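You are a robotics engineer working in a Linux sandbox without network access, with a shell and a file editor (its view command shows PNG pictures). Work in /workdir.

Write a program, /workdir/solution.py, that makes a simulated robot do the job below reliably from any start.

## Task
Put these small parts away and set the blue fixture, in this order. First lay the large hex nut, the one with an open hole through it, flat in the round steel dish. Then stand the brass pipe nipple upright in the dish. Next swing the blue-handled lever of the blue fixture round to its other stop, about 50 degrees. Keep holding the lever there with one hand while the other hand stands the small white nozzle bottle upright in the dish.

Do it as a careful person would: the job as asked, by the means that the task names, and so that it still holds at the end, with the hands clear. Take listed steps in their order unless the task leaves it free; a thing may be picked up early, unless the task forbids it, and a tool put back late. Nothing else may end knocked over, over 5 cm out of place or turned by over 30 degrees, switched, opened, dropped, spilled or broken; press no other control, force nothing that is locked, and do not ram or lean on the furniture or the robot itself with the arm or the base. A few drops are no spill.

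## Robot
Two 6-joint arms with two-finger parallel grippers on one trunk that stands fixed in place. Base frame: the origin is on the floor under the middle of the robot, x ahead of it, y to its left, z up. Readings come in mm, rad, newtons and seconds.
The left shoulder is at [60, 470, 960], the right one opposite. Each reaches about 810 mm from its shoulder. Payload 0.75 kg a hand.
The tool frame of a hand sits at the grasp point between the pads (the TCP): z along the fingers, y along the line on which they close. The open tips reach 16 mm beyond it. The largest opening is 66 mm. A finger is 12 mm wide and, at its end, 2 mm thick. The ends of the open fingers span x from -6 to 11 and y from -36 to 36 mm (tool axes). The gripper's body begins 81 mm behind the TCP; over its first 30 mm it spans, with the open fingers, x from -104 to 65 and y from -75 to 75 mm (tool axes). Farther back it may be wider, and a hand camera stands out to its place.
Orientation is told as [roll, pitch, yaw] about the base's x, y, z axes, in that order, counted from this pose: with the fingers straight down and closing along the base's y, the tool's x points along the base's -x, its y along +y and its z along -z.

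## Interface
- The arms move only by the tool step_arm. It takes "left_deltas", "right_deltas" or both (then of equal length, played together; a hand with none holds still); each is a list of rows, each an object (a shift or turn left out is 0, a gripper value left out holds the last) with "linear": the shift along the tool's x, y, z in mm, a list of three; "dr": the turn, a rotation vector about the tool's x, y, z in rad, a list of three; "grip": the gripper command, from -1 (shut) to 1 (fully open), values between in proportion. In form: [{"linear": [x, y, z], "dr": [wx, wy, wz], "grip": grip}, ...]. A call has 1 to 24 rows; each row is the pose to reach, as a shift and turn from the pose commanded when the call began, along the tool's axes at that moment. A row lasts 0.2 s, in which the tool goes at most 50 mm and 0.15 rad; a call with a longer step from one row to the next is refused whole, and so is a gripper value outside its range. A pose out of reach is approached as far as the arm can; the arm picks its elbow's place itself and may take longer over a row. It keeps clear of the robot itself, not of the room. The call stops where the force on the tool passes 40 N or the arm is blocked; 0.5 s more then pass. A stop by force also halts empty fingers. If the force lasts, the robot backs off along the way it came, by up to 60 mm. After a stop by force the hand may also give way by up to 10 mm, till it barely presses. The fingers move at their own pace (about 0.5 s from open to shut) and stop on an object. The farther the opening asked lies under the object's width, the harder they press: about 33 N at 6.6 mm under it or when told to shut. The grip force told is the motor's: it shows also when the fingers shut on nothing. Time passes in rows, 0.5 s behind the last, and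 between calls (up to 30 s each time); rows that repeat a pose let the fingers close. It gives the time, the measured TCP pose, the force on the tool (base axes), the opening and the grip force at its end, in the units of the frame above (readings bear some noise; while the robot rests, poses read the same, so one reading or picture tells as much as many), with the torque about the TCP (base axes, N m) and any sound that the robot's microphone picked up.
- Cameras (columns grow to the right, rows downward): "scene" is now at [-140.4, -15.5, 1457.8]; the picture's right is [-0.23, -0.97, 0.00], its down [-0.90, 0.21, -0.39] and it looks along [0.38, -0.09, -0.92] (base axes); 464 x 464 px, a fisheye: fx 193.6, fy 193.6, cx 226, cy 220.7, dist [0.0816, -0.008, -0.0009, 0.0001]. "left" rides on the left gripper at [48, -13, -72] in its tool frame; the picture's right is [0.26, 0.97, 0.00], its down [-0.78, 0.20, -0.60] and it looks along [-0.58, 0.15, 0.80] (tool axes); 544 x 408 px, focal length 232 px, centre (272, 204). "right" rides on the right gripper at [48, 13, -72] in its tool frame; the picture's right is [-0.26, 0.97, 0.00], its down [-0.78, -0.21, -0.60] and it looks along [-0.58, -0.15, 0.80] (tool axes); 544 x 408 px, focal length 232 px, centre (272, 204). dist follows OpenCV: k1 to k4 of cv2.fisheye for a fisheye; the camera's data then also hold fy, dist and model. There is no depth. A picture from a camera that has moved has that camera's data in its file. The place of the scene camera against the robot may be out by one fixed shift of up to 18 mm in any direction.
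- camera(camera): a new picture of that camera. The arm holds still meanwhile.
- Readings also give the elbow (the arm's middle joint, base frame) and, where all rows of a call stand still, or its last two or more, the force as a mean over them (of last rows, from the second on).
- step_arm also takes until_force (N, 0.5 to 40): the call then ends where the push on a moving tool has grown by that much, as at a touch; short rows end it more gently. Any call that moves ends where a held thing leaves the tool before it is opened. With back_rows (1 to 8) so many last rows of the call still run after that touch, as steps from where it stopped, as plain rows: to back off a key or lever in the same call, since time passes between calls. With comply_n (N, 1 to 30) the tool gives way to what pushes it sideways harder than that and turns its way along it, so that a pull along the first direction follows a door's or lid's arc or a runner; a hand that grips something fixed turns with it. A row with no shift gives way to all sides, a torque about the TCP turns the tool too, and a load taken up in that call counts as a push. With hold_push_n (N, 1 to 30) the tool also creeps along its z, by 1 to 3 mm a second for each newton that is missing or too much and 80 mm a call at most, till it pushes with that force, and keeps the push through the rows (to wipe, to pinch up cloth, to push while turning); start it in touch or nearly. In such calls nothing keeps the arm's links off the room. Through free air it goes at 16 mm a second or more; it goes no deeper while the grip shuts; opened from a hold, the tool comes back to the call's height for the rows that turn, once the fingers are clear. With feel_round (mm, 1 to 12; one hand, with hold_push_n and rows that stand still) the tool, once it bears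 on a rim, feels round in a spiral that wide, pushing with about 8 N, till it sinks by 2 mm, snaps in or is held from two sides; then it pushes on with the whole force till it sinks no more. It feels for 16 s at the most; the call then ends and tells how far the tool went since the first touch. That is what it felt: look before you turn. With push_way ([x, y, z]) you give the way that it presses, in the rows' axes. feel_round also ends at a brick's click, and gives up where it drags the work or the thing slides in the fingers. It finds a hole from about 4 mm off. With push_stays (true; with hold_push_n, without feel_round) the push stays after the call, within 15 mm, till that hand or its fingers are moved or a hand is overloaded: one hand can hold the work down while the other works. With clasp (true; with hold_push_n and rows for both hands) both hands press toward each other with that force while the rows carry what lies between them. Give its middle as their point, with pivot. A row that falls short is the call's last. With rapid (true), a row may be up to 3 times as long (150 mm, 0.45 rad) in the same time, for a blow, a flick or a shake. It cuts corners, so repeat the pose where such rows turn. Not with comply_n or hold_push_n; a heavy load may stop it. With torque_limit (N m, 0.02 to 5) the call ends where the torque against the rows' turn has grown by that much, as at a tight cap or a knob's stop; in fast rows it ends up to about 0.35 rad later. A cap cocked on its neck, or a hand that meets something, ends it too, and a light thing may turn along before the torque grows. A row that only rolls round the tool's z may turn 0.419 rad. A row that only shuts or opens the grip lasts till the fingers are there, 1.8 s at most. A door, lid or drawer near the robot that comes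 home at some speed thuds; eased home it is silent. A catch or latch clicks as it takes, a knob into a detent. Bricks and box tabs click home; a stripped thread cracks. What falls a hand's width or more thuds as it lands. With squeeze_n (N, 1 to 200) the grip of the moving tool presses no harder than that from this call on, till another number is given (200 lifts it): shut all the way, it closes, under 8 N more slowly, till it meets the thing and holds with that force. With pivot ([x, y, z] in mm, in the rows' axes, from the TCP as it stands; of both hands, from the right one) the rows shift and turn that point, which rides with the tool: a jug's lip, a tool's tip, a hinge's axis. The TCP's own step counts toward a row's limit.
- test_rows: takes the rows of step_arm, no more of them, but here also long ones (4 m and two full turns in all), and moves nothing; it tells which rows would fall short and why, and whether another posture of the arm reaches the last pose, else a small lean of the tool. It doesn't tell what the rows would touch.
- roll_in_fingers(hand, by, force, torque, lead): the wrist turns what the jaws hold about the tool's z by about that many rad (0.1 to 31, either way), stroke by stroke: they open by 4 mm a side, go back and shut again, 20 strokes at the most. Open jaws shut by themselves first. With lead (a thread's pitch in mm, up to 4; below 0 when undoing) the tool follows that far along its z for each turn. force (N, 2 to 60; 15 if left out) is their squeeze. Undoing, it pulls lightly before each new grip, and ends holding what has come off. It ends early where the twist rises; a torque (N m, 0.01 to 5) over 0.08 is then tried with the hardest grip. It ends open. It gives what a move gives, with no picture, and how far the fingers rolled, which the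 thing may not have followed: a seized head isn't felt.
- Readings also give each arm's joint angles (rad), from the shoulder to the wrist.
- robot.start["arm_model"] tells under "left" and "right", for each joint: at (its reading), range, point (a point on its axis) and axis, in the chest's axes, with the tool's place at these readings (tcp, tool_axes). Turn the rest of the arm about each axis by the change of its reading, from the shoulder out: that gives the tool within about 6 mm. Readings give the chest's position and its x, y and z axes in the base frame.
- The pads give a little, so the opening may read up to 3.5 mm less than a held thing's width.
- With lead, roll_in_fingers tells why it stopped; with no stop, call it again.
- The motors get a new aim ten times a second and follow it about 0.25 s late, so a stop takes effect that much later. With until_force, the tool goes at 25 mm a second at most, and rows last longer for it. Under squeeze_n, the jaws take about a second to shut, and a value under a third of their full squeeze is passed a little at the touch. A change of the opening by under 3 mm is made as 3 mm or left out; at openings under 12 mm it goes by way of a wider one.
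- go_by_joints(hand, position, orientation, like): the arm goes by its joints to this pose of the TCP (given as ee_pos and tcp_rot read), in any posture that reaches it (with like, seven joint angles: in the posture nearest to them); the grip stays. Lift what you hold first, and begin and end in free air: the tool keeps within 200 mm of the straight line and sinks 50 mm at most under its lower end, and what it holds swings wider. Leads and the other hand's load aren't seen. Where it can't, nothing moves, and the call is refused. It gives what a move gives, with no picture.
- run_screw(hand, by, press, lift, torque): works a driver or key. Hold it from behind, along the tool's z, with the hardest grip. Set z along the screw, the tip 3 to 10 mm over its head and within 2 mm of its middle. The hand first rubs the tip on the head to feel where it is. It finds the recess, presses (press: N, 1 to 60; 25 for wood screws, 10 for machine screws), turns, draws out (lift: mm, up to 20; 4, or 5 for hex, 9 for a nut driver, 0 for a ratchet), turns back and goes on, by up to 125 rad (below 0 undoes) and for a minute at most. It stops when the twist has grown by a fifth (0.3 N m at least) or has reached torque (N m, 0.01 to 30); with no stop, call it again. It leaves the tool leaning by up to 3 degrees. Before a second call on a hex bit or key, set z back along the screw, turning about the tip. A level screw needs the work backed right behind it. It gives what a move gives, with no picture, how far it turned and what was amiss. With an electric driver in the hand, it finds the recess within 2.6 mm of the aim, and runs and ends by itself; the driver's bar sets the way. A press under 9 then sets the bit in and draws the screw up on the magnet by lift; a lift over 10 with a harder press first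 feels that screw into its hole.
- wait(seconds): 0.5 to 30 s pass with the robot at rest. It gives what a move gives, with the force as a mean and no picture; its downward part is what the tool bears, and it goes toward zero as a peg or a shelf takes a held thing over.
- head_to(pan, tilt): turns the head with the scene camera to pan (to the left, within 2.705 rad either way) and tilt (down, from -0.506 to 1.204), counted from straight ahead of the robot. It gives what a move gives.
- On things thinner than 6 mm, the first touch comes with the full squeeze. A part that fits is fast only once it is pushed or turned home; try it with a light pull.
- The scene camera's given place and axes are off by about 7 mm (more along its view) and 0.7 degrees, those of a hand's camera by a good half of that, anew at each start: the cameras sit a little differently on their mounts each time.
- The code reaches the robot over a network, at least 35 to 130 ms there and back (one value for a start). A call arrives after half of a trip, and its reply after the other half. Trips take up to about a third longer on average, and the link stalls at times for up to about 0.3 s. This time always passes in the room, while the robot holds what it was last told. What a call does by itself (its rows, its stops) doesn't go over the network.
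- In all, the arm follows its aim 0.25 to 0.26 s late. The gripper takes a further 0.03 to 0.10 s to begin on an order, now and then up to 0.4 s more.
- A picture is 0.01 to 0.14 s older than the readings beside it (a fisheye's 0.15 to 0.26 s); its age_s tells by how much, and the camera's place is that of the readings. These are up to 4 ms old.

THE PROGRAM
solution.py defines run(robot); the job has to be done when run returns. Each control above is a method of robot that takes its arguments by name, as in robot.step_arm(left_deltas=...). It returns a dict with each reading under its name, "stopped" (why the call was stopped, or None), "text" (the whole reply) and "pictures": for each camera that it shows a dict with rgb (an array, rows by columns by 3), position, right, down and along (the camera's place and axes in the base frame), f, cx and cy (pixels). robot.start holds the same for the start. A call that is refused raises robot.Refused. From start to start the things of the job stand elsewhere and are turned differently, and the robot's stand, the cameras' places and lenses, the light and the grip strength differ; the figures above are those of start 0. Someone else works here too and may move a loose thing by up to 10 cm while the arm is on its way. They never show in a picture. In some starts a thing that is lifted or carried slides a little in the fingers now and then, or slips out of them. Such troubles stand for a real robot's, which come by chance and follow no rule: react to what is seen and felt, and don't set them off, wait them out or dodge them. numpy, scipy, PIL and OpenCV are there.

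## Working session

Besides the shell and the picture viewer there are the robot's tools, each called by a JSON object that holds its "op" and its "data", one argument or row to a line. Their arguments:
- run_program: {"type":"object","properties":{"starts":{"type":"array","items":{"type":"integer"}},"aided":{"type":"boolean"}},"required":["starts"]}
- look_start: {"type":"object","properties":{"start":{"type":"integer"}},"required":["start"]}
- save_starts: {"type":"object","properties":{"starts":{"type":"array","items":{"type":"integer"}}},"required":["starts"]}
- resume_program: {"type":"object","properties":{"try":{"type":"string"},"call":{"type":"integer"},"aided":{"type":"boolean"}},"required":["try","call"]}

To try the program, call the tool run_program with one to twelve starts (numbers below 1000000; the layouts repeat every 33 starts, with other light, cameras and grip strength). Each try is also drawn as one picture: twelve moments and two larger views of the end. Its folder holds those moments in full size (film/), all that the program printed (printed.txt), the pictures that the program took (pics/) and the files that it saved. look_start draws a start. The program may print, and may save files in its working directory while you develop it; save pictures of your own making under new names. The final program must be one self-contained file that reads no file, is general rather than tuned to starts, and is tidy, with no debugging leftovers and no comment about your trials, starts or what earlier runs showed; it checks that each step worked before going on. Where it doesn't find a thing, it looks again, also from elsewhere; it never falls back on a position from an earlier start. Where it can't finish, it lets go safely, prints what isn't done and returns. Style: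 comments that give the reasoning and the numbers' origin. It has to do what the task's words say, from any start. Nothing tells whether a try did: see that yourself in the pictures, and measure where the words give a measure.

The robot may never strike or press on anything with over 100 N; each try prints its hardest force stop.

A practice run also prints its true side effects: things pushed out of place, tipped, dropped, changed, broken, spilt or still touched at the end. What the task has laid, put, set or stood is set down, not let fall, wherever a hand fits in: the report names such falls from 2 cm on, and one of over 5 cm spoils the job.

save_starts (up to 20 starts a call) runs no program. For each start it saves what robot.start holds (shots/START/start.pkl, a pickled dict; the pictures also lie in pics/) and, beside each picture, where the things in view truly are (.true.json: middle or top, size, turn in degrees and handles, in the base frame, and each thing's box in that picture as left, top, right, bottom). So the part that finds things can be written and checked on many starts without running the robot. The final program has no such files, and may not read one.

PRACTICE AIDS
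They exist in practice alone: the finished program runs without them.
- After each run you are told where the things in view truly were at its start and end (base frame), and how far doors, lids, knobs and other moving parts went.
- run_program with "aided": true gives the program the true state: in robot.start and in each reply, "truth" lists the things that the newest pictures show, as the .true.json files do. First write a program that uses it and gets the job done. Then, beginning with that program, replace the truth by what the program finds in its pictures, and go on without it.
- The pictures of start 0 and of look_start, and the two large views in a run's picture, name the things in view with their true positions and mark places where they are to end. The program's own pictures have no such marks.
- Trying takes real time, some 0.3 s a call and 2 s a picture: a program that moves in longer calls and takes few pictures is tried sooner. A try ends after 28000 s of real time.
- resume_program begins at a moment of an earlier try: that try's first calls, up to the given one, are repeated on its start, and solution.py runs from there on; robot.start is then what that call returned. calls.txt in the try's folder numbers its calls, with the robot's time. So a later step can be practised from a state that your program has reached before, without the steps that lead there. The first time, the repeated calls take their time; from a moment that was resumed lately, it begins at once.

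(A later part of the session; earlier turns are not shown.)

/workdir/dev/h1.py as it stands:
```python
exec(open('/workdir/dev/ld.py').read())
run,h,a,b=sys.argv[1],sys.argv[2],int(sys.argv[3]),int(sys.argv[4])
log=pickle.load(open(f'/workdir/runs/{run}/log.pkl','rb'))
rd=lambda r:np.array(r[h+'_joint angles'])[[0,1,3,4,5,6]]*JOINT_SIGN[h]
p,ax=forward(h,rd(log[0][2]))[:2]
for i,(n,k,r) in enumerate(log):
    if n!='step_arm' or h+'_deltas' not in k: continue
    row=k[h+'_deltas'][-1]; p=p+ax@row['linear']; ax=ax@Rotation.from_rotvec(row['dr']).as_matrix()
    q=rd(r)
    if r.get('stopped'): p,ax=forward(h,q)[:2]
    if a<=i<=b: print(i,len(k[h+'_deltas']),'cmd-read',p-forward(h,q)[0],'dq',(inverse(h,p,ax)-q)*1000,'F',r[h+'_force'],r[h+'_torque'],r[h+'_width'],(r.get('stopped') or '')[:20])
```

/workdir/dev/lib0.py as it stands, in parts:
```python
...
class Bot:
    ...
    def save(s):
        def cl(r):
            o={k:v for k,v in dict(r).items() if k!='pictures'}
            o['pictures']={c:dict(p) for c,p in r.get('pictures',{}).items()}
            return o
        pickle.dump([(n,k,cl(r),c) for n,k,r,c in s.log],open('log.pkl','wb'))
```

```bash
cd /workdir; cat src/p3*.py src/p4*.py
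```

```text
# --------------------------------------------------------------------------------------
# Finding things. All that matters here is round or hexagonal about one axis, so one matcher
# serves: it lays a thing's outline over the picture and asks whether edges run along it.
# A thing's place is (x, y, z of its middle, azimuth and lean of its axis, spin about it).
# --------------------------------------------------------------------------------------

SIXTH = np.pi / 3
ANGLES = np.arange(36) * np.pi / 18
HEXAGON = 1 / np.cos(wrap(ANGLES, SIXTH))  # radius at each angle over that of the flats


def body_axes(place):
    return turn(2, place[..., 3]) @ turn(1, place[..., 4]) @ turn(2, place[..., 5])


def unit(vector):
    return vector / (length(vector)[..., None] + 1e-9)


class Shape:
    """A body given by its section: (radius, height) corners, counter-clockwise. It is round, but
    for the corners listed in `flats`, whose radius is scaled by `plan`. `tint` weighs log red,
    green and blue so that the thing surely stands out from its surroundings by 1."""

    def __init__(self, name, section, flats=(), plan=HEXAGON, tint=None):
        self.name, self.tint = name, tint
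        self.spins = [0] if not flats else ANGLES[:6:2] if plan is HEXAGON else ANGLES[:18]
        section = np.array(section, float)
        self.radius, self.height = section.max(0)
        self.reach = self.radius * (HEXAGON.max() if flats else 1)  # out to the corners
        self.reversible = all((r, self.height - h) in map(tuple, section) for r, h in section)  # its ends are alike
        wide = section[section[:, 0] > 0.7 * self.radius, 1] - self.height / 2
        self.core = np.linspace(wide.min(), wide.max(), 9)[1:-1, None] * UP  # where its colour is taken
        radii = np.outer(section[:, 0], np.ones(36))
        radii[list(flats)] *= plan
        corners = radii[..., None] * heading(ANGLES) + (section[:, 1, None, None] - self.height / 2) * UP
        around, along = np.roll(corners, -1, 1) - corners, np.roll(corners, -1, 0) - corners
        normals = unit(np.cross(around + np.roll(around, -1, 0), along))
        # Pieces of edge: middle, extent, and the normals of the two faces that meet there.
        pieces = [(corners + around / 2, around, normals, np.roll(normals, 1, 0))]
        pieces += [(corners + along * (k + 0.5) / 8, along / 8, normals, np.roll(normals, 1, 1)) for k in range(8)]
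        self.middles, self.extents, self.faces, self.other_faces = (
            np.concatenate([piece[n].reshape(-1, 3) for piece in pieces]) for n in range(4))
        # A fold between two visible faces shows less surely than the rim against the background.
        # A section's corner on a straight wall stands for the line of a thread.
        bend = np.sum(self.faces * self.other_faces, 1)
        self.folds = np.where(bend < 0.85, 0.7, 0.35 * (bend > 0.999) * (np.arange(len(bend)) < radii.size))
        self.solid = np.zeros((int(2 * self.height) + 8, int(2 * self.radius) + 8), np.uint8)  # two cells a mm
        cv2.fillPoly(self.solid, [np.round(2 * section).astype(np.int32) + [0, 2]], 1)

    def outline(self, place, eye, count):
        """Evenly spread points and directions (body frame) of the edges that show from eye."""
        sight = unit((eye - place[:3]) @ body_axes(place) - self.middles)
        facing, other = np.einsum("ij,ij->i", self.faces, sight), np.einsum("ij,ij->i", self.other_faces, sight)
        weight = np.where(facing * other < 0, 1.0, self.folds * (facing > 0))
        chosen = np.flatnonzero(weight)
        ray = self.middles[chosen, None] + sight[chosen, None] * np.arange(2.5, 90, 1.2)[:, None]
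        rows = np.clip(2 * ray[..., 2] + self.height + 2.5, 0, self.solid.shape[0] - 1).astype(int)
        columns = np.clip(2 * np.hypot(ray[..., 0], ray[..., 1]) + 1.5, 0, self.solid.shape[1] - 1).astype(int)
        hidden = self.solid[rows, columns].any(1)
        total = np.cumsum(weight[chosen] * length(np.cross(self.extents[chosen], sight[chosen])) * ~hidden)
        chosen = chosen[np.searchsorted(total, (np.arange(count) + 0.5) / count * total[-1])]
        return self.middles[chosen], unit(self.extents[chosen])

    def upright(self, floor):
        """The places (x and y left open) that stand for all ways of standing on a floor."""
        return [np.array([0, 0, floor + self.height / 2, 0, 0, spin]) for spin in self.spins]

    def lying(self, floor):
        """The same for lying on its side."""
        return [np.array([0, 0, floor + self.radius, azimuth, np.pi / 2, 0]) for azimuth in ANGLES[:18 if self.reversible else 36]]


def edge_field(view, blur):
    """Per pixel a complex number: twice the angle of the gradient, and how plain the edge is (0 to 1)."""
    if blur not in view.fields:
        image = smooth(np.log(view.rgb + 10), 0.7 * blur)
        gradient = (cv2.Sobel(image, -1, 1, 0) + 1j * cv2.Sobel(image, -1, 0, 1)) * (blur / 8)
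        squared = (gradient ** 2).mean(2)
        real, imaginary, power = (smooth(a, 0.6 * blur) for a in (squared.real, squared.imag, (np.abs(gradient) ** 2).mean(2)))
        # Measuring against the strongest gradient nearby makes the field peak on the edge itself.
        power = (power + cv2.dilate(power, np.ones((2 * blur + 1,) * 2, np.uint8))) / 2
        # The bench's speckles have gradients of about 0.01 a pixel; three times that counts half.
        view.fields[blur] = ((real + 1j * imaginary) / (power + 0.03 ** 2)).astype(np.complex64)
    return view.fields[blur]


class Template:
    """A shape's outline as a view shows it at one place; it rates places near that one."""

    def __init__(self, shape, view, place, count):
        self.shape, self.view = shape, view
        self.points, directions = shape.outline(place, view.place, count)
        uv, ahead, core = (view.project(place[:3] + p @ body_axes(place).T)
                           for p in (self.points, self.points + directions, shape.core))
        tangent = (ahead - uv) @ [1, 1j] + 1e-9
        self.wanted = -np.conj(tangent) / tangent
        # All directions count alike, or any hatching would pass for a thread.
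        self.weights = 1 / np.sum((1 + np.outer(self.wanted, np.conj(self.wanted)).real) ** 2, 1)
        self.weights /= self.weights.sum()
        # Points a little outside the outline, all round, tell the colour of the surroundings.
        middle = view.project(place[:3])
        rays = heading(np.arange(12) * np.pi / 6)[:, :2]
        outermost = uv[np.argmax(uv @ rays.T, 0)]
        self.halo, self.core = outermost + rays * (2.5 + 3 * view.pixels_per_mm(place)) - middle, core - middle

    def fit(self, places, blur):
        """How well the picture's edges follow the outline, up to 1. What can't be seen counts a little against it."""
        uv = self.view.project(places[:, None, :3] + self.points @ np.swapaxes(body_axes(places), -1, -2))
        seen = self.view.visible(uv) * self.weights
        match = (sample(edge_field(self.view, blur), uv) * self.wanted).real
        return (match * seen).sum(1) / (0.8 * seen.sum(1) + 0.2)

    def stands_out(self, places):
        """0 to 1: how plainly the thing's own colour shows there and not round about."""
        if self.shape.tint is None:
            return np.zeros(len(places))
        tint = self.view.tinted(self.shape.tint)
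        middles = self.view.project(places[:, None, :3])
        core, halo = (np.sort(np.where(self.view.visible(middles + o) > 0, sample(tint, middles + o), -99), 1)
                      for o in (self.core, self.halo))
        # Not the very highest of each, so that a glint inside or a neighbour outside does no harm.
        return np.clip(core[:, -3] - halo[:, -2], 0, 1) * (halo[:, -6] > -99)

    def rating(self, places, blur):
        """The fit; for a thing with a colour of its own, raised where that shows and lowered where not."""
        share = 1.0 if self.shape.tint is None else 0.6 + 0.9 * self.stands_out(places)
        if isinstance(self.shape, Part):  # none of them is blue
            share *= 1 - sample(self.view.blue(), self.view.project(places[:, None, :3]) + self.core).mean(1)
        return self.fit(places, blur) * share


def blur_for(shape, view, place):
    """The blur (1, 2 or 4 pixels) at which the thing is some 25 blurs wide."""
    pixels = min(2 * shape.radius, 70) * view.pixels_per_mm(place)
    return int(2 ** np.clip(np.round(np.log2(pixels / 25)), 0, 2))


def refine(shape, views, place, spread):
    """The place nearby that fits the views best; spread is how far each of its numbers may be off."""
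    random = np.random.default_rng(0)
    start, spread = place, np.array(spread, float)
    for stage, shrink in enumerate((1, 0.7, 0.45, 0.3, 0.2, 0.12, 0.07, 0.04)):
        if stage % 2 == 0:
            templates = [Template(shape, view, place, 100) for view in views]
        places = place + shrink * spread * np.r_[np.zeros((1, 6)), random.normal(size=(100, 6))]
        fit = np.mean([t.fit(places, max(blur_for(shape, t.view, place) >> stage // 3, 1)) for t in templates], 0)
        fit -= 0.01 * np.sum(((places - start) / (spread + 1e-9)) ** 2, 1)
        place = places[np.argsort(-fit)[:3]].mean(0)
    return place


def fit_at(shape, view, place):
    return Template(shape, view, place, 100).fit(place[None], 1)[0]


def rating_at(shape, view, place):
    return Template(shape, view, place, 100).rating(place[None], 1)[0]


def search(shape, view, rests, allowed):
    """(rating, place) of the best matches in a picture, best first. `rests` are the ways in
    which the thing may rest, and `allowed` tells for points whether it may be there."""
    rough = []
    for rest, corner in itertools.product(rests, itertools.product(range(0, view.size[0], 48), range(0, view.size[1], 48))):
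        # Within a tile the thing looks much the same, so one template is slid over it.
        blur = blur_for(shape, view, view.ground(np.add(corner, 24.0), rest[2]))
        uv = np.add(corner, np.mgrid[0:48:2 * blur, 0:48:2 * blur].reshape(2, -1).T)
        middles = view.ground(uv, rest[2])
        pixels = 2 * shape.radius * view.pixels_per_mm(middles)
        middles = middles[allowed(middles) & (pixels > 12) & (pixels < 500) & (view.visible(uv) > 0)]
        if len(middles):
            places = np.c_[middles, np.tile(rest[3:], (len(middles), 1))]
            rating = Template(shape, view, places.mean(0), 48).rating(places, blur)
            rough.append((rating.max(), places[rating.argmax()], 2 * blur / view.pixels_per_mm(middles[0])))
    found = []
    for _, place, stride in sorted(rough, key=lambda entry: -entry[0])[:8]:
        turning = [0.12, 0, 0] if place[4] else [0, 0, 0.2 * (len(shape.spins) > 1)]
        place = refine(shape, [view], place, [stride, stride, 1.5, *turning])
        found.append((rating_at(shape, view, place), place))
    return sorted(found, key=lambda entry: -entry[0])


class Part(Shape):
    """A thing to be put away. `grips` lists where the pads' middle may go: (height on the part,
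    its width there, whether that is across flats). `squeeze` limits the grip force (N)."""

    def __init__(self, name, section, grips, squeeze=200, **looks):
        super().__init__(name, section, **looks)
        self.grips, self.squeeze = grips, squeeze


# Sizes as measured in close pictures of the parts. The grips leave the fingertips 6 mm over the floor.
NUT = Part("nut", [(8.5, 0), (16, 0), (16, 17), (8.5, 17)], [(14, 32, True)], flats=(1, 2))
NIPPLE = Part("nipple", [(0, 0), (8.5, 0), (10, 2), (10, 4.5), (10, 9), (10, 13.5), (10, 18.5), (13.5, 18.5), (13.5, 27.5),
                         (10, 27.5), (10, 32.5), (10, 37), (10, 41.5), (10, 44), (8.5, 46), (0, 46)],
              [(23, 27, True), (39, 20, False)], flats=(7, 8), tint=(6, 0, -6))
# A plastic bottle with a nozzle is held lightly, so that nothing is squeezed out.
BOTTLE = Part("bottle", [(0, 0), (14, 0), (14, 40), (5, 50), (2.3, 75), (0, 75)], [(31, 28, False)], 15, tint=(3, 0, 0))
DISH = Shape("dish", [(0, 0), (60, 0), (84.5, 42), (83.5, 42), (58, 4), (0, 4)])
# The lever's steel rod, from the rim of its hub on, and its blue grip.
LEVER = Shape("lever", [(0, 0), (8.5, 0), (8.5, 56), (12, 56), (14, 58), (14, 137), (12, 139), (0, 139)], tint=(-2, 0, 2))
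HUB_TO_LEVER = 93.0  # from the pivot to the middle of that shape
LEVER_HEIGHT = 16.0  # of its axis over the bench
# The battery on which the impact driver stands: 122 by 80 mm, with rounded corners.
BATTERY = Shape("battery", [(0, 0), (40, 0), (40, 42), (0, 42)], flats=(1, 2),
                plan=((np.cos(ANGLES) * 40 / 61) ** 10 + np.sin(ANGLES) ** 10) ** -0.1)


def find_lever(view, z):
    """(rating, place) of the lever at about that height: a blue bar of its grip's size, with the rod at one end."""
    grid = Grid((300, -750), (850, -50), 1.5)
    blue, valid = view.from_above(view.blue(), grid, z)
    found = []
    for contour in cv2.findContours(np.uint8(valid & (blue > 0.5)), cv2.RETR_EXTERNAL, cv2.CHAIN_APPROX_SIMPLE)[0]:
        cell, sides, degrees = cv2.minAreaRect(contour)
        if 18 < min(sides) * grid.step < 50 and 60 < max(sides) * grid.step < 130:
            along = np.radians(degrees + 90 * (sides[1] > sides[0]))
            for azimuth in (wrap(along), wrap(along + np.pi)):
                middle = grid.point(cell, z) - LEVER.core[:, 2].mean() * heading(azimuth)
                place = refine(LEVER, [view], np.r_[middle, azimuth, np.pi / 2, 0], [4, 4, 3, 0.04, 0, 0])
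                # A camera that is turned by some degrees from its reading sees the lever leaning and too near or far.
                place = refine(LEVER, [view], place, [4, 4, 6, 0.02, 0.04, 0])
                found.append((rating_at(LEVER, view, place), place))
    return max(found, key=lambda entry: entry[0], default=(0, None))


def find_driver(view, bench):
    """(rating, place) of the impact driver's battery: a box with the purple grip over it."""
    # Purple is the one colour with less green than red and blue; the median takes out the colour cast.
    red, blue = (tint - np.median(tint) for tint in (view.tinted((1, -1, 0)), view.tinted((0, -1, 1))))
    purple = smooth((np.minimum(red, blue) > 0.15) * view.clear, 3.0)

    def over_battery(points):  # the grip is purple from about 100 to 170 mm over the bench
        return sample(purple, view.project(points + 100 * UP))

    found = search(BATTERY, view, BATTERY.upright(bench), lambda p: (p[:, 0] < 900) & (over_battery(p) > 0.15))
    if not found:
        return 0, None
    rating, place = found[0]
    # The grip stands over the battery's rear half, which tells where the nose points.
    ahead, behind = over_battery(place[:3] + np.outer([30, -30], body_axes(place)[:, 0]))
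    return rating, place + np.r_[np.zeros(5), np.pi * (ahead > behind)]


# --------------------------------------------------------------------------------------
# Planning. The hand and forearm are a set of balls; a pose costs the more, the nearer they
< truncated lines 248-316 >
...= np.arctan2(-axes[0, 2], -axes[2, 2])  # the tool's tilt at which the part is upright
        self.spin = np.arctan2(axes[1, 0], axes[1, 1])
        rims = [part.reach * heading(ANGLES[::6]) + end * part.height / 2 * UP for end in (-1, 0, 1)]
        self.balls = np.c_[self.offset + np.concatenate(rims) @ axes.T, np.zeros(18)]

    def place(self, pose):
        return np.r_[pose[:3] + tool_axes(pose) @ self.offset, pose[3], self.slant - pose[4], self.spin]

    def poses(self, floors, yaws, lean=0.0):
        """The hand's poses that rest the part on points of a floor, upright or leaning that much."""
        poses = np.concatenate([floors, np.stack(np.broadcast_arrays(yaws, self.slant - lean), -1)], -1)
        poses[..., 2] += self.part.radius if lean else self.part.height / 2
        poses[..., :3] -= tool_axes(poses) @ self.offset
        return unwound("left", poses)

    @property
    def release_opening(self):
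        return self.width + 15  # clears the part despite the arm's play of some 3 mm, yet not the dish's wall


class Room:
    """What the left arm has to keep clear of, in the frame in which its own camera sees it."""

    def __init__(self, calibration):
        self.calibration = calibration
        self.blocks = []  # (middle, yaw, half sizes)
        self.things = {}  # the dish and the parts: shape to its place as last seen
        self.roughness = np.full(CLUTTER_GRID.shape, 9, np.float32)
        self.ledges = []  # the blocks that a part can rest on

    @property
    def bench(self):
        return self.calibration.level

    def add_block(self, origin, yaw, xs, ys, zs):
        middle, half = np.mean([xs, ys, zs], 1), np.ptp([xs, ys, zs], axis=1) / 2
        self.blocks.append((np.r_[origin[:2], self.bench] + turn(2, yaw) @ middle, yaw, half))

    def add_fixture(self, pivot, azimuth):
        for xs, ys, top in FIXTURE:
            self.add_block(pivot, azimuth - LEVER_REST, xs, ys, (-50, top))
        self.ledges = self.blocks[-len(FIXTURE):][:2]

    def add_driver(self, place):
        for xs, y, zs in DRIVER:
            self.add_block(place, place[3] + place[5], xs, (-y, y), zs)
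        # Left of the driver stands a tall gearbox, and nothing is needed from there.
        self.add_block(place, 0.0, (-330, 330), (130, 700), (0, 300))

    def floors(self):
        """(height, test for points) of the levels on which a thing may rest."""
        def on(middle, yaw, half):
            # The right arm has measured the fixture, and the arms' frames differ by up to 30 mm.
            return lambda points: (np.abs((points - middle) @ turn(2, yaw)) < half + 30)[..., :2].all(-1)

        bench = (np.array([570.0, 200.0, 0.0]), 0.0, np.array([300.0, 470.0, 0.0]))  # as far as the hand can reach
        return [(self.bench, on(*bench))] + [(block[0][2] + block[2][2], on(*block)) for block in self.ledges]

    def in_dish(self, place, margin=0.0):
        return DISH in self.things and length(place[:2] - self.things[DISH][:2]) < DISH_FLAT + margin

    def map_clutter(self, view):
        """Bare bench is evenly bright within 18 mm; a spot that any picture shows so is bare."""
        image, valid = view.from_above(smooth(view.log, 0.8), CLUTTER_GRID, self.bench + 6)
        valid &= length(CLUTTER_GRID.points(0)[..., :2] - view.place[:2]) < 2.6 * (view.place[2] - self.bench)
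        window = np.ones((9, 9), np.uint8)
        span = cv2.morphologyEx(smooth(image, 1.0), cv2.MORPH_GRADIENT, window)
        self.roughness = np.where(cv2.erode(valid.astype(np.uint8), window), np.minimum(self.roughness, span), self.roughness)

    def clutter_gap(self):
        """A map of the level distance from the nearest clutter, the known things left out."""
        bare = (self.roughness < 0.42).astype(np.uint8)  # bare bench spans under 0.3, things over 0.45
        for shape, place in self.things.items():
            for end in (-1, 0, 1):
                point = place[:3] + end * shape.height / 2 * body_axes(place)[:, 2]
                cv2.circle(bare, CLUTTER_GRID.cell(point).round().astype(int).tolist(), int((shape.reach + 16) / CLUTTER_GRID.step), 1, -1)
        inside, outside = (np.minimum(cv2.distanceTransform(mask, cv2.DIST_L2, 3), 100) for mask in (1 - bare, bare))
        return (outside - inside) * CLUTTER_GRID.step + 4  # the window has widened all things

    def gaps(self, points, ignore=None):
        """Signed distances of points from the nearest known thing on the bench."""
        gaps = np.full(points.shape[:-1], np.inf)
        for middle, yaw, half in self.blocks:
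            gaps = np.minimum(gaps, beyond(*np.moveaxis(np.abs((points - middle) @ turn(2, yaw)) - half, -1, 0)))
        for shape, place in self.things.items():
            if shape is not ignore:
                x, y, z = np.moveaxis((points - place[:3]) @ body_axes(place), -1, 0)
                radius = np.hypot(x, y)
                gap = beyond(radius - shape.reach, np.abs(z) - shape.height / 2)
                if shape is DISH:  # hollow above its floor and its wall, which rises by 3 in 2
                    depth = z + DISH.height / 2 - DISH_FLOOR
                    gap = np.maximum(gap, np.minimum(depth, (2 * depth - 3 * (radius - DISH_FLAT)) / 3.6))
                gaps = np.minimum(gaps, gap)
        return gaps

    def cost(self, poses, opening, hold=None, ignore=None):
        """The cost of each pose. Clutter is only guessed at, so it never blocks one."""
        axes = tool_axes(poses)
        q = inverse("left", poses[:, :3], axes)
        _, _, elbow, wrist = forward("left", q)
        finger = FINGER_BALLS + [0, opening / 2, 0, 0]
        balls = np.concatenate([finger, finger * [1, -1, 1, 1], BODY_BALLS] + ([hold.balls] if hold else []))
        forearm = wrist[:, None] + (elbow - wrist)[:, None] * np.linspace(0, 0.8, 5)[:, None]
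        centres = np.concatenate([poses[:, None, :3] + balls[:, :3] @ np.swapaxes(axes, -1, -2), forearm], 1)
        radii = np.r_[balls[:, 3], [FOREARM_RADIUS] * 5]
        # The farther from the fingertips, the less surely a ball's place is known.
        wanted = np.r_[np.clip(12 - 0.12 * balls[:, 2], 10, 35), [35] * 5]
        gaps = np.minimum(self.gaps(centres, ignore), centres[..., 2] - self.bench) - radii
        clutter = beyond(sample(self.clutter_gap(), CLUTTER_GRID.cell(centres)), centres[..., 2] - self.bench - CLUTTER_HEIGHT) - radii
        cost = 10 * (over(1, gaps / wanted) ** 2).sum(1) + 3 * (np.minimum(over(1, clutter / wanted), 2) ** 2).sum(1)
        # The wrist reaches 606 mm with the arm straight; near that, and with the wrist straight, the joints race.
        reach = length(poses[:, :3] - HAND_LENGTH * axes[..., 2] - SHOULDER["left"])
        roll, pitch, spin = np.abs(q[:, 3:].T)
        cost += (over(reach, 562) / 8) ** 2 + 20 * over(0.6, pitch) ** 2
        excess = (over(0, gaps.min(1)) + over(reach, 601) + over(170, length((wrist - SHOULDER["left"])[:, :2]))
                  + 100 * (over(0.25, pitch) + over(pitch, 2.1) + over(roll, 2.0) + over(spin, 2.9)))
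        return cost + BLOCKED * (excess + (excess > 0))

    @staticmethod
    def awkwardness(poses):
        """The calibration holds best with the hand pointing down and a little ahead of the arm."""
        return 4 * (poses[:, 4] - 0.2) ** 2 + wrap(poses[:, 3] - bearing(poses[:, :3] - SHOULDER["left"])) ** 2

    def route(self, start, goal, opening, hold=None):
        """The cheapest way by two corners, each above its end and drawn in to the shoulder or back
        along the fingers; None if all are blocked."""
        def corners(end):
            inward = np.r_[-heading(bearing(end[:3] - SHOULDER["left"])), 0, 0]
            return ([raised(end, lift) + pull * inward for lift in (0, 25, 50, 90, 150) for pull in (0, 60, 140)]
                    + [backed_off(end, distance) for distance in (60, 120, 200)])

        limit = max(self.cost(start[None], opening, hold)[0], BLOCKED) + BLOCKED / 2

        def price(a, b):
            costs = self.cost(spread_out([a, b], 15.0), opening, hold)
            return costs[1:].sum() + 0.5 * len(costs) if costs.max() < limit else np.inf

        firsts, lasts = [(price(start, c), c) for c in corners(start)], [(price(c, goal), c) for c in corners(goal)]
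        # The middle leg costs at least its length, so most pairs need not be worked out.
        pairs = sorted(((a + b + length((first - last)[:3]) / 30, a + b, first, last)
                        for (a, first), (b, last) in itertools.product(firsts, lasts)), key=lambda pair: pair[0])
        best, way = np.inf, None
        for bound, ends, first, last in pairs:
            if bound >= best:
                break
            total = ends + price(first, last)
            if total < best:
                best, way = total, [first, last, goal]
        return way

    def vantage(self, point, distance, opening, hold=None, unlike=None):
        """A free pose whose fingers point at a place, which is then in the clear part of the picture; or None.
        If possible it looks from at least 30 degrees off the view `unlike`."""
        ahead = bearing(point[:3] - SHOULDER["left"])
        options = np.array(list(itertools.product(ahead + np.linspace(-1.2, 1.2, 9), np.linspace(0, 1, 11), (1, 1.25, 1.5))))
        poses = np.c_[np.tile(point[:3], (len(options), 1)), options[:, :2]]
        poses = backed_off(poses, distance * options[:, 2:])
        cost = self.cost(poses, opening, hold) + self.awkwardness(poses) + 8 * (options[:, 2] - 1)
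        if unlike is not None:
            cost += BLOCKED / 3 * (tool_axes(poses)[..., 2] @ unit(point[:3] - unlike.tcp) > np.cos(np.pi / 6))
        return poses[cost.argmin()] if cost.min() < BLOCKED else None

    def dish_spots(self, part):
        """Points of the dish's floor where a part may stand, and what each costs."""
        dish = self.things[DISH]
        away = bearing(dish[:3] - SHOULDER["left"])
        radii, angles = np.array(list(itertools.product((12, 22, 30, 36), ANGLES[::3]))).T
        spots = dish[:3] + (DISH_FLOOR - DISH.height / 2) * UP + radii[:, None] * heading(away + angles)
        # Three parts fit on a ring; the later ones get the side that the hand comes from, so it need not reach over.
        wish = heading(away + {NUT: 1, NIPPLE: -1, BOTTLE: 3}[part] * SIXTH) * 30
        cost = (length((spots - dish[:3] - wish)[:, :2]) / (15 if part is BOTTLE else 8)) ** 2
        for other, place in self.things.items():
            if other not in (DISH, part):
                gap = length((spots - place[:3])[:, :2]) - part.reach - (other.reach if is_upright(place) else other.height / 2)
                cost += (over(20, gap) / 4) ** 2 + BLOCKED * (gap < 6)
        return spots, cost

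    def bench_spots(self, part):
        """Bare points of the bench within easy reach, where a part may be put down for a new grip."""
        spots = CLUTTER_GRID.points(self.bench)[::15, ::15].reshape(-1, 3)
        room = np.minimum(sample(self.clutter_gap(), CLUTTER_GRID.cell(spots)), self.gaps(spots + 15 * UP, part))
        cost = (over(90, room) / 12) ** 2 + BLOCKED * (room < 40) + ((length(spots - SHOULDER["left"]) - 480) / 40) ** 2 + over(380, spots[:, 0])
        best = np.argsort(cost)[:12]
        return spots[best], cost[best]

    def release(self, hold, in_dish, lean=0.0):
        """(cost, spot, yaw) of the best way to put a held part down, in the dish or on the bench."""
        spots, spot_cost = self.dish_spots(hold.part) if in_dish else self.bench_spots(hold.part)
        index, turns = np.array(list(itertools.product(range(len(spots)), range(-6, 7)))).T
        poses = hold.poses(spots[index], bearing(spots[index] - SHOULDER["left"]) + turns * np.pi / 12, lean)
        cost = spot_cost[index] + self.awkwardness(poses) + self.cost(poses, hold.release_opening, ignore=hold.part)
        if lean:  # it can be stood up later if its top points to the robot's side
            cost += 5 * (1 + np.sign(lean) * np.cos(turns * np.pi / 12))
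        best = np.argsort(cost)[:30]
        cost = cost[best] + sum(0.5 * self.cost(way, hold.release_opening, ignore=hold.part)
                                for way in (raised(poses[best], 40), backed_off(poses[best], 40)))
        best = best[cost.argmin()]
        return cost.min(), spots[index[best]], poses[best, 3]

    def disposal(self, hold):
        """(cost, spot, yaw, lean) for a held part: into the dish if the hand fits in so, else upright
        on the bench, else at least laid there so that it can be stood up. None if nothing will do."""
        options = [(0, True, 0.0), (BLOCKED, False, 0.0)]
        if abs(hold.slant) > 0.6:
            options.append((2 * BLOCKED, False, np.sign(hold.slant) * np.pi / 2))
        for extra, in_dish, lean in options:
            cost, spot, yaw = self.release(hold, in_dish, lean)
            if cost < BLOCKED:
                return cost + extra, spot, yaw, lean
        return None

    def grasp(self, part, place, opening):
        """(pose, hold) of the best grasp, with a view to putting the part down afterwards; or None."""
        axis, choices = body_axes(place)[:, 2], []
        for (height, width, flats), tilt, end in itertools.product(part.grips, np.linspace(-0.8, 1.1, 39), (1, -1)):
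            if is_upright(place):
                if end < 0:
                    continue
                # A hex that is taken a little askew turns between the pads.
                askew = np.repeat([0, -0.2, 0.2], 6) if flats else np.zeros(48)
                yaws = place[3] + place[5] + SIXTH / 2 + askew + np.arange(len(askew)) * (SIXTH if flats else SIXTH / 8)
                turned = place
            else:
                if end < 0 and not part.reversible:
                    continue
                askew, yaws = np.zeros(2), bearing(axis) + np.array([0, np.pi])
                turned = place if end > 0 else np.r_[place[:3], place[3] + np.pi, np.pi - place[4], place[5]]
            poses = np.c_[np.tile(place[:3] + end * (height - part.height / 2) * axis, (len(yaws), 1)), yaws, np.full(len(yaws), tilt)]
            poses[:, :3] -= tool_axes(poses) @ PAD
            poses = unwound("left", poses)
            cost = (self.awkwardness(poses) + 60 * askew ** 2 + self.cost(poses, opening, ignore=part)
                    + sum(0.5 * self.cost(way, opening, ignore=part) for way in (backed_off(poses, 45), backed_off(poses, 110), lifted(poses))))
            for k in np.argsort(cost)[:1 if is_upright(place) else 2]:
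                choices.append((cost[k], poses[k], Hold(part, width, poses[k], turned)))
        best, chosen = np.inf, None
        for cost, pose, hold in sorted(choices, key=lambda choice: choice[0]):
            if cost >= min(best, 2 * BLOCKED):
                break
            disposal = self.disposal(hold)
            if disposal and cost + disposal[0] < best:
                best, chosen = cost + disposal[0], (pose, hold)
        return chosen
```

```bash
cd /workdir; cat dev/g.sh; sh dev/g.sh 014_start23 100 160 170; python3 dev/h1.py 014_start23 right 108 152
```

```text
awk -v a=$2 -v b=$3 '$1>=a && $1<=b' /workdir/runs/$1/trace.txt | cut -c1-${4:-140}
100 t186   grip right 52 -> 52.0 0.1
102 t188   sight_lever lever 0.57/0.85 [593.5 -382.0 899.0 | -50 89 0] d [ 0.3  0.5 -0. ] true [577.0, -358.0, 896.0] y t 0.0
102 t188   lever 0.84 [593.5 -382.0 899.1 | -50 90 0]
102 t188 PIVOT [ 534.2 -310.4  899.2] -50.4 true [577.0, -358.0, 896.0] y t 0.0
104 t190   sight_lever lever 0.56/0.85 [592.9 -382.8 900.7 | -50 90 0] d [-0.6 -0.8  1.7] true [577.0, -358.0, 896.0] y t 0.0
104 t190   lever 0.86 [593.1 -383.2 900.0 | -50 89 0]
104 t190 PIVOT [ 533.1 -312.2  900.4] -49.8 true [577.0, -358.0, 896.0] y t 0.0
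108 t200   settle right True [-0.9 -1.4 -0.2] lead [  2.1 -15.   -7.8 -14.2  -0.    2.1]
109 t202   grip right 0 -> 26.0 15.8
113 t215   push [ 1.9  3.2 -0.2] [651.2 -329.5 905.8 | -6 20] [-28.0, -9.9, 2.0]
114 t216   push [ 1.8  6.2 -0.5] [651.7 -322.3 905.5 | -3 20] [-19.9, -7.9, 3.9]
115 t218   push [ 1.8  3.4 -1.1] [652.5 -318.0 904.9 | -0 20] [-18.9, -7.1, 4.6]
116 t219   push [ 1.7  4.1 -1. ] [652.7 -313.1 905.0 | 2 20] [-24.1, -10.9, 2.6]
117 t220   push [ 1.7  2.5 -1.2] [652.8 -309.8 904.8 | 4 20] [-25.7, -12.1, 1.6]
118 t222   push [ 2.6 -0.5 -1.1] [653.6 -309.5 904.9 | 6 20] [-36.4, -16.8, 0.5]
120 t224   push [ 2.1 -1.3 -0.9] [653.1 -310.0 905.1 | 3 20] [30.6, 13.9, 2.5]
120 t224 SWUNG 52.0
121 t227   move [372.4 -16.5 1101.7 | -57 34] err [  2.1  -1.  -10.8] w 66.0
122 t227 look_at [410.6 -75.9 998.5] [374.6 -17.5 1090.9 | -57 33]
122 t227   match bottle upright 1.12 [398.9 -107.0 1007.6 | 0 0 0] true [390.0, -100.0, 1002.0] y90.0 t0 
122 t227 GRASP bottle ('[396.9 -103.6 1009.8 | -60 43]', 28, 'cost 0.1', 'disp 4.6')
123 t231   move [359.4 -38.6 1090.3 | -60 43] err [ 0.2 -0.9 -7.2] w 66.0
124 t232   grip left 48 -> 47.8 0.0
125 t232   track bottle 0.73/1.09 [398.6 -106.4 1008.5 | 0 0 0] d [-0.3  0.6  0.9] true [390.0, -100.0, 1002.0] y90.0 t0 
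126 t234   move [381.3 -76.4 1043.6 | -60 43] err [1.9 0.7 1.1] w 47.8
127 t234   track bottle 0.66/0.99 [398.2 -107.1 1009.2 | 0 0 0] d [-0.3 -0.7  0.7] true [390.0, -100.0, 1002.0] y90.0 t0 
128 t237   move [396.3 -103.7 1011.3 | -60 43] err [ 1.4  0.  -0.5] w 47.8
129 t237   track bottle 0.57/0.86 [397.7 -107.4 1009.9 | 0 0 0] d [-0.5 -0.4  0.7] true [390.0, -100.0, 1002.0] y90.0 t0 
129 t237   settle left True [0.4 1.8 1.3] lead [  4.3 -28.1  -1.6 -21.3   3.1   4.9]
130 t239   grip left 0 -> 26.7 13.2
131 t241   move [392.3 -98.1 1031.3 | -60 43] err [-0.3  0.4 -4.3] w 26.7
132 t241   measure_hold bottle 0.41/0.62 [397.0 -101.3 1022.9 | -60 4 60] d [2.3 4.2 2.6] true [388.0, -91.0, 1018.0] y91.0 t2 
132 t241   hold [2.8 1.4 2.5] slant 46.6 tilt 42.4
133 t246   move [449.9 231.0 982.1 | -61 47] err [ 2.   0.3 11.5] w 26.7
134 t246   measure_hold bottle 0.41/0.24 [457.8 227.9 989.4 | -61 -1 60] d [1.2 0.2 3. ] true [445.0, 239.0, 986.0] y89.0 t5 
134 t246   hold [2.5 2.5 2.9] slant 47.7 tilt 48.4
134 t246   track dish 0.50/0.50 [468.6 201.4 905.5 | 0 0 0] d [ 4.1 -3.5  2.7] true [455.0, 208.0, 901.0] y-91.0 t0 
135 t249   move [452.7 227.5 943.8 | -61 48] err [ 1.2 -1.4  6.5] w 26.7
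136 t249   measure_hold bottle 0.39/0.24 [459.2 223.0 945.4 | -61 -6 60] d [-0.5  0.7 -0.5] true [445.0, 234.0, 941.0] y89.0 t6 
136 t249   hold [3.4 2.4 2.6] slant 43.0 tilt 48.6
136 t249   track dish 0.32/0.32 [467.8 201.3 905.9 | 0 0 0] d [-0.8 -0.1  0.3] true [455.0, 208.0, 901.0] y-91.0 t0 
136 t249 HOVER [452.5 226.4 930.7 | -61 43] cost 0.0
137 t251   move [452.5 226.4 929.7 | -61 43] err [0.4 1.3 0.4] w 26.7
138 t252   push [ 1.  -0.8 -0.1] [454.0 226.9 930.0 | -61 43] [-11.5, 6.7, 6.0]
140 t254   grip left 42 -> 41.6 0.1
141 t256   move [442.6 248.5 956.7 | -61 43] err [-0.7 -0.1 -1.5] w 41.6
142 t258   move [421.4 286.8 1003.3 | -61 43] err [-1.2 -0.9 -0.1] w 41.6
143 t260   grip left 66 -> 65.5 0.1
144 t264   move [447.9 214.4 1023.5 | -33 11] err [-0.1  1.  -2.9] w 65.5
145 t264 look_at [467.8 201.3 905.9] [447.8 215.5 1020.6 | -33 11]
145 t264   track dish 0.68/0.68 [464.5 204.8 903.0 | 0 0 0] d [-3.3  3.5 -2.8] true [455.0, 208.0, 901.0] y-91.0 t0 
145 t264   track nut 0.58/0.58 [497.5 221.3 895.5 | -0 0 28] d [ 0.  -0.2 -0.5] true [488.0, 225.0, 892.0] y180.0 t0 
145 t264   track nipple 0.51/0.69 [461.8 183.6 909.1 | 55 0 -181] d [-0.4  0.2 -0.7] true [453.0, 187.0, 907.0] y85.0 t0 
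145 t264   track bottle 0.66/0.98 [453.2 230.4 922.4 | -61 0 60] d [ 0.3 -1.7 -0.9] true [444.0, 235.0, 921.0] y89.0 t0 
147 t267   grip right 52 -> 52.2 0.1
148 t269 STOP stopped in row 5 (right hand): the force on the tool passed its limit at 40 N (the readings are from after the stop); the commanded pose is now the me
150 t271   sight_lever lever 0.49/0.73 [625.5 -316.5 902.4 | -2 89 0] d [-0.6 -7.1  2.1] true [603.0, -303.0, 896.0] y t 46.1
150 t271   lever 0.88 [624.5 -315.8 903.6 | -4 89 0]
150 t271 PIVOT [ 531.7 -309.6  904.2] -3.8 true [603.0, -303.0, 896.0] y t 46.1
108 8 cmd-read [ 1.2 -3.1 -2. ] dq [  0.4   5.5   0.2 -20.2  -3.    8.1] F [2.6, 2.4, 4.9] [-0.09, 0.41, -0.17] 52.0 
109 4 cmd-read [ 0.5 -3.1  0.3] dq [  0.4   1.5  -0.8 -18.2   3.    8.1] F [1.7, 1.6, 6.0] [-0.05, 0.33, -0.16] 26.0 
110 24 cmd-read [4.  4.3 3.4] dq [  9.7  -2.2  -1.9 -16.1 -19.7   4.5] F [-25.5, -8.1, 1.1] [-0.07, -0.04, -0.07] 26.0 
111 24 cmd-read [3.7 7.6 3.3] dq [ 12.7   0.5  -6.5  -8.5 -20.2  -5.7] F [-30.6, -11.4, 1.6] [-0.2, 0.16, -0.11] 26.0 
112 2 cmd-read [3.4 7.2 2.8] dq [ 12.    0.6  -5.1  -8.2 -20.   -5.3] F [-21.0, -8.4, 2.5] [-0.27, 0.45, -0.17] 26.0 
113 3 cmd-read [3.1 8.8 2.6] dq [ 16.1   3.3  -9.7 -13.2 -16.4  -0.2] F [-28.0, -9.9, 2.0] [-0.14, 0.43, -0.17] 26.0 
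114 3 cmd-read [3.2 7.5 3. ] dq [ 13.3   0.7  -5.8 -11.  -19.5  -2.1] F [-19.9, -7.9, 3.9] [-0.32, 0.53, -0.15] 26.0 
115 3 cmd-read [2.7 9.1 3.6] dq [ 15.6   0.5  -7.8  -9.4 -17.2  -4.1] F [-18.9, -7.1, 4.6] [-0.25, 0.5, -0.21] 26.0 
116 3 cmd-read [ 2.5 10.1  3.5] dq [ 16.9   1.   -8.3  -8.6 -17.6  -8. ] F [-24.1, -10.9, 2.6] [-0.12, 0.27, -0.21] 25.8 
117 3 cmd-read [ 2.2 12.6  3.8] dq [ 19.3   0.1  -7.   -2.6 -21.7 -26. ] F [-25.7, -12.1, 1.6] [-0.22, 0.38, -0.47] 26.0 
118 3 cmd-read [ 0.9 18.2  3.8] dq [ 27.7   2.9 -12.2   0.5 -18.6 -35. ] F [-36.4, -16.8, 0.5] [0.07, -0.18, -0.57] 26.5 
119 1 cmd-read [ 2.2  4.4 12.4] dq [ 10.  -20.3   2.9 -14.2 -15.  -45.3] F [22.0, 11.1, -2.7] [0.16, -0.47, -0.2] 25.5 
120 2 cmd-read [ 2.1  7.2 12.2] dq [ 12.2 -14.9  -6.8  -6.7  -9.  -70.8] F [30.6, 13.9, 2.5] [-0.29, 0.34, -0.49] 25.5 
146 1 cmd-read [ 2.2  7.  13.1] dq [ 14.  -18.3  -3.1 -14.2 -12.  -37.3] F [24.2, 12.3, -1.8] [0.15, -0.16, -0.12] 25.3 
147 4 cmd-read [ 1.5 16.3 14. ] dq [ 27.  -17.3  -6.1  -7.2 -18.  -34.3] F [20.1, 5.8, -0.4] [0.19, -0.34, -0.04] 52.2 
148 7 cmd-read [0. 0. 0.] dq [ 0.  0. -0.  0.  0. -0.] F [-1.3, -0.4, 2.3] [-0.22, 0.37, 0.03] 52.2 stopped in row 5 (ri
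149 8 cmd-read [-2.4  0.8 25.4] dq [  3.2 -38.5 -10.4  -1.3   6.8  -5.4] F [5.8, 1.2, -7.0] [0.08, -0.25, -0.02] 52.2 
```

```bash
cd /workdir; ls runs/014_start23 runs/014_start23/film runs/014_start23/pics | head -90; sed -n 1,75p src/p4_room.py; for r in 014_start19 014_start11 014_start45; do n=$(grep -n SWUNG runs/$r/trace.txt | cut -d: -f2 | cut -d' ' -f1); echo $r $n;  python3 dev/h1.py $r right $((n-3)) 400; done
```

```text
runs/014_start23:
calls.txt
film
film.png
fits.pkl
log.pkl
pics
printed.txt
solution.py
trace.txt

runs/014_start23/film:
00_0s.png
01_19s.png
02_42s.png
03_64s.png
04_81s.png
05_103s.png
06_115s.png
07_141s.png
08_166s.png
09_197s.png
10_239s.png
11_271s.png

runs/014_start23/pics:
000_left.json
000_left.png
000_right.json
000_right.png
000_scene.json
000_scene.png
002_left.json
002_left.png
004_left.json
004_left.png
007_left.json
007_left.png
009_left.json
009_left.png
012_left.json
012_left.png
015_left.json
015_left.png
017_left.json
017_left.png
020_right.json
020_right.png
022_right.json
022_right.png
024_right.json
024_right.png
027_right.json
027_right.png
029_right.json
029_right.png
032_right.json
032_right.png
035_left.json
035_left.png
038_left.json
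038_left.png
041_left.json
041_left.png
044_left.json
044_left.png
046_left.json
046_left.png
050_left.json
050_left.png
054_left.json
054_left.png
056_left.json
056_left.png
068_left.json
068_left.png
071_left.json
071_left.png
075_left.json
075_left.png
077_left.json
077_left.png
079_left.json
079_left.png
083_left.json
083_left.png
089_left.json
089_left.png
092_left.json
092_left.png
# --------------------------------------------------------------------------------------
# Planning. The hand and forearm are a set of balls; a pose costs the more, the nearer they
# come to anything and the nearer the joints come to their limits.
# --------------------------------------------------------------------------------------

PAD = np.array([3.0, 0.0, 9.0])  # the spot on the pads that is brought to the part (tool frame)
# Balls (x, y, z, radius) in the tool frame, from the gripper's given spans and from pictures of it.
# A finger's y counts from its inner face.
FINGER_BALLS = np.array([[0, 1, 14, 2], [8, 1, 14, 2], [-2, 4, 3, 4], [8, 4, 3, 4], [-5, 5, -8, 5], [9, 5, -8, 5],
                         [-10, 9, -26, 8], [11, 9, -26, 8], [-18, 14, -50, 12], [14, 14, -50, 12.0]])
BODY_BALLS = np.array([[x, y, -96, 17] for x in (-25, 10) for y in (-60, -30, 0, 30, 60)]  # the fingers' rail
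                      + [[55, y, -80, 14] for y in (-25, -2)]  # the camera
                      + [[-82, y, -112, 28] for y in (-15, 15)]  # the bracket opposite it
                      + [[0, 0, z, 45.0] for z in (-145, -190)])  # the wrist
FOREARM_RADIUS = 42.0
BLOCKED = 100.0  # the cost of reaching 1 mm into something, or beyond the arm's range

# The fixture's blocks: x, y from the lever's pivot and top over the bench, with the lever at rest
# pointing to LEVER_REST. They are its top plate and body, its base, its side plate and three bolts.
LEVER_REST = np.radians(-48)
FIXTURE = [((-190, -75), (125, 335), 85), ((-190, 3), (125, 370), 65), ((-140, -13), (-100, 125), 45)]
FIXTURE += [((x - 35, x + 35), (y - 35, y + 35), 144) for x, y in ((-40, 311), (-27, 129), (-76, -48))]
# The impact driver's blocks about its battery's middle (back and front, half width, bottom and top):
# battery, foot, grip, trigger, the round head as two crossed blocks, and the socket.
DRIVER = [((-62, 62), 41, (0, 45)), ((-58, 55), 37, (45, 72)), ((-48, 15), 21, (72, 200)), ((0, 40), 14, (155, 200)),
          ((-78, 58), 33, (210, 246)), ((-78, 58), 22, (194, 262)), ((58, 102), 13, (215, 241))]
DISH_FLOOR, DISH_FLAT = 4.0, 58.0  # height and radius of its flat floor
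CLUTTER_HEIGHT = 33.0  # the tools and fittings that lie about are no higher than a hammer's head
CLUTTER_GRID = Grid((200, -300), (940, 760), 2.0)
MM_PER_RAD = 350.0  # weighs turns against shifts


def spread_out(poses, step):
    """Poses along the straight legs between the given ones, at most a step apart."""
    poses = np.array(poses, float)
    path = [poses[:1]]
    for a, b in zip(poses, poses[1:]):
        count = int(np.ceil(max(length((b - a)[:3]), MM_PER_RAD * length((b - a)[3:]), 1e-6) / step))
        path.append(a + (b - a) * np.linspace(0, 1, count + 1)[1:, None])
    return np.concatenate(path)


def beyond(*excesses):
    """Signed distance from a body, given by how far a point lies beyond each of its square faces."""
    excesses = np.array(excesses)
    return np.sqrt((np.maximum(excesses, 0) ** 2).sum(0)) + np.minimum(excesses.max(0), 0)


def over(value, limit):
    return np.maximum(value - limit, 0)


def lifted(pose):
    """The pose that just lifts a part; drawing back a little keeps a stretched arm within its reach."""
    return backed_off(raised(pose, 12), 10)


def is_upright(place):
    return abs(np.sin(place[4])) < 0.3


class Hold:
    """How a part sits in the fingers, given the hand's pose and the part's place at one moment."""

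    def __init__(self, part, width, pose, place):
        self.part, self.width = part, width
        self.by_flats = min(part.grips, key=lambda grip: abs(grip[1] - width))[2]
        tool = tool_axes(pose)
        self.offset = (place[:3] - pose[:3]) @ tool
        axes = tool.T @ body_axes(place)
        self.slant = np.arctan2(-axes[0, 2], -axes[2, 2])  # the tool's tilt at which the part is upright
        self.spin = np.arctan2(axes[1, 0], axes[1, 1])
        rims = [part.reach * heading(ANGLES[::6]) + end * part.height / 2 * UP for end in (-1, 0, 1)]
        self.balls = np.c_[self.offset + np.concatenate(rims) @ axes.T, np.zeros(18)]

014_start19 117
114 3 cmd-read [ 1.6 13.   4. ] dq [ 20.7   0.6 -10.8   3.2  -8.5 -35.7] F [-12.3, -9.2, 1.8] [-0.08, 0.08, -0.5] 25.8 
115 3 cmd-read [ 1.1 19.   4.2] dq [ 28.7   2.  -13.3  12.8 -10.9 -45.6] F [-19.6, -14.1, 0.9] [0.0, -0.24, -0.58] 26.7 
116 1 cmd-read [ 1.2  4.5 10.8] dq [ 10.1 -18.4  -0.3 -10.5  -5.2  -7. ] F [10.3, 1.8, 1.6] [0.02, 0.42, -0.3] 26.7 
117 2 cmd-read [ 0.8  7.4 10.7] dq [ 12.6 -17.6  -1.7  -0.7  -5.5 -34.4] F [9.3, 0.0, 2.2] [-0.18, 0.32, -0.5] 26.7 
143 1 cmd-read [ 1.2  4.3 10.4] dq [  9.1 -15.4  -5.3  -7.5   1.8 -13. ] F [-3.4, -3.8, -5.2] [-0.1, -0.45, -0.33] 26.7 
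144 4 cmd-read [ 2.6 -0.4 10. ] dq [  2.1 -15.4  -3.3 -14.5  -2.2   6. ] F [-4.1, -1.2, -2.9] [-0.01, -0.26, 0.03] 51.5 
145 6 cmd-read [-0.7 -1.5 16.3] dq [  0.  -34.2   6.   -7.7   0.8   1.1] F [18.5, 4.8, -2.0] [0.02, -0.3, 0.04] 51.5 
146 7 cmd-read [-0.4 -0.9 19.7] dq [  3.6 -32.6  -7.6 -14.4   1.5  10.9] F [1.7, -0.6, -8.1] [0.13, -0.24, 0.08] 51.5 
014_start11 99
96 3 cmd-read [ 2.  13.1  5.9] dq [ 22.3  -2.6 -11.3  -1.2  -8.4 -44.2] F [-24.4, -12.8, -2.6] [0.35, -0.27, -0.7] 25.3 
97 3 cmd-read [ 1.1 18.8  5.4] dq [ 31.3  -1.1 -11.9   3.4 -10.8 -33. ] F [-19.4, -11.5, -1.7] [-0.11, -0.2, -0.65] 26.7 
98 1 cmd-read [ 1.7  5.8 12.2] dq [ 12.6 -20.   -2.1 -11.5  -5.9 -14.2] F [-3.1, -2.0, -5.0] [0.14, -0.44, -0.28] 26.7 
99 2 cmd-read [ 1.8  8.  12.3] dq [ 15.1 -19.3  -3.5  -6.7  -7.2 -36.6] F [-8.2, -3.5, -6.4] [0.0, -0.53, -0.66] 26.7 
125 1 cmd-read [ 0.7  6.5 11.5] dq [ 14.6 -21.    1.9 -12.5  -6.9 -10.2] F [14.7, 0.5, 0.9] [0.12, 0.61, -0.28] 26.7 
126 4 cmd-read [ 1.8  1.6 11.5] dq [  5.6 -21.    1.9 -12.5  -6.9   3.8] F [-0.6, -1.2, -3.9] [0.0, -0.22, 0.05] 51.8 
127 6 cmd-read [-0.3 -0.  17.5] dq [  4.  -35.7   5.4 -12.7  -1.5   1.1] F [13.6, 2.9, -4.1] [0.02, -0.47, -0.04] 51.8 
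128 7 cmd-read [-0.1  0.9 19.9] dq [  7.3 -33.1  -7.1 -15.3  -2.9   7.7] F [-0.3, -2.0, -9.0] [0.21, -0.38, 0.09] 51.8 
014_start45 110
107 3 cmd-read [ 2.2 13.3  1.3] dq [ 21.9   3.3  -6.2   6.3 -13.4 -24.5] F [-3.8, -5.5, 4.6] [-0.15, 0.57, -0.27] 26.9 
108 3 cmd-read [ 1.8 19.   2. ] dq [ 32.2   2.9  -7.2   7.7 -14.5 -28.1] F [-10.3, -9.5, 3.8] [-0.26, 0.59, -0.42] 27.5 
109 1 cmd-read [1.5 5.6 8. ] dq [ 13.2 -12.6  -2.5 -12.   -4.3   0.8] F [5.9, -2.0, 0.9] [-0.13, -0.04, -0.16] 27.5 
110 2 cmd-read [1.3 8.3 8. ] dq [ 17.8 -12.3  -3.  -10.8  -4.8 -17. ] F [10.1, -2.0, 0.6] [-0.27, 0.43, -0.49] 27.5 
138 1 cmd-read [1.3 6.1 8.1] dq [ 13.2 -11.6  -5.5  -9.    0.7  -1.2] F [-10.8, -3.7, -7.0] [-0.22, -0.57, -0.25] 27.5 
139 4 cmd-read [2.7 1.2 7.9] dq [  6.2 -11.6  -3.5 -17.   -6.3   9.8] F [-9.3, -1.4, -3.7] [-0.04, -0.42, 0.01] 51.7 
140 7 cmd-read [-0.8 -1.6 14.4] dq [  2.4 -32.6   8.2 -17.1  -3.1   7.8] F [19.4, 2.5, -2.5] [-0.01, -0.43, 0.02] 51.7 
141 7 cmd-read [ 0.7  0.8 17.9] dq [  9.7 -26.7 -12.4 -23.7   1.6  17.8] F [-1.5, -0.6, -9.0] [0.14, -0.37, 0.05] 51.7 
```

```bash
cd /workdir; python3 - <<'E'
from PIL import Image
import glob
a=[Image.open(p).convert('RGB') for p in ['runs/014_start23/film/10_239s.png','runs/014_start23/film/11_271s.png','runs/014_start23/pics/104_right.png','runs/014_start23/pics/150_right.png']]
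print([i.size for i in a])
W=max(i.size[0] for i in a);H=max(i.size[1] for i in a)
m=Image.new('RGB',(2*W,2*H))
for k,i in enumerate(a): m.paste(i,((k%2)*W,(k//2)*H))
m.save('v/a.png')
E
```

```text
Traceback (most recent call last):
  File "<stdin>", line 3, in <module>
FileNotFoundError: [Errno 2] No such file or directory: 'runs/014_start23/pics/104_right.png'
```

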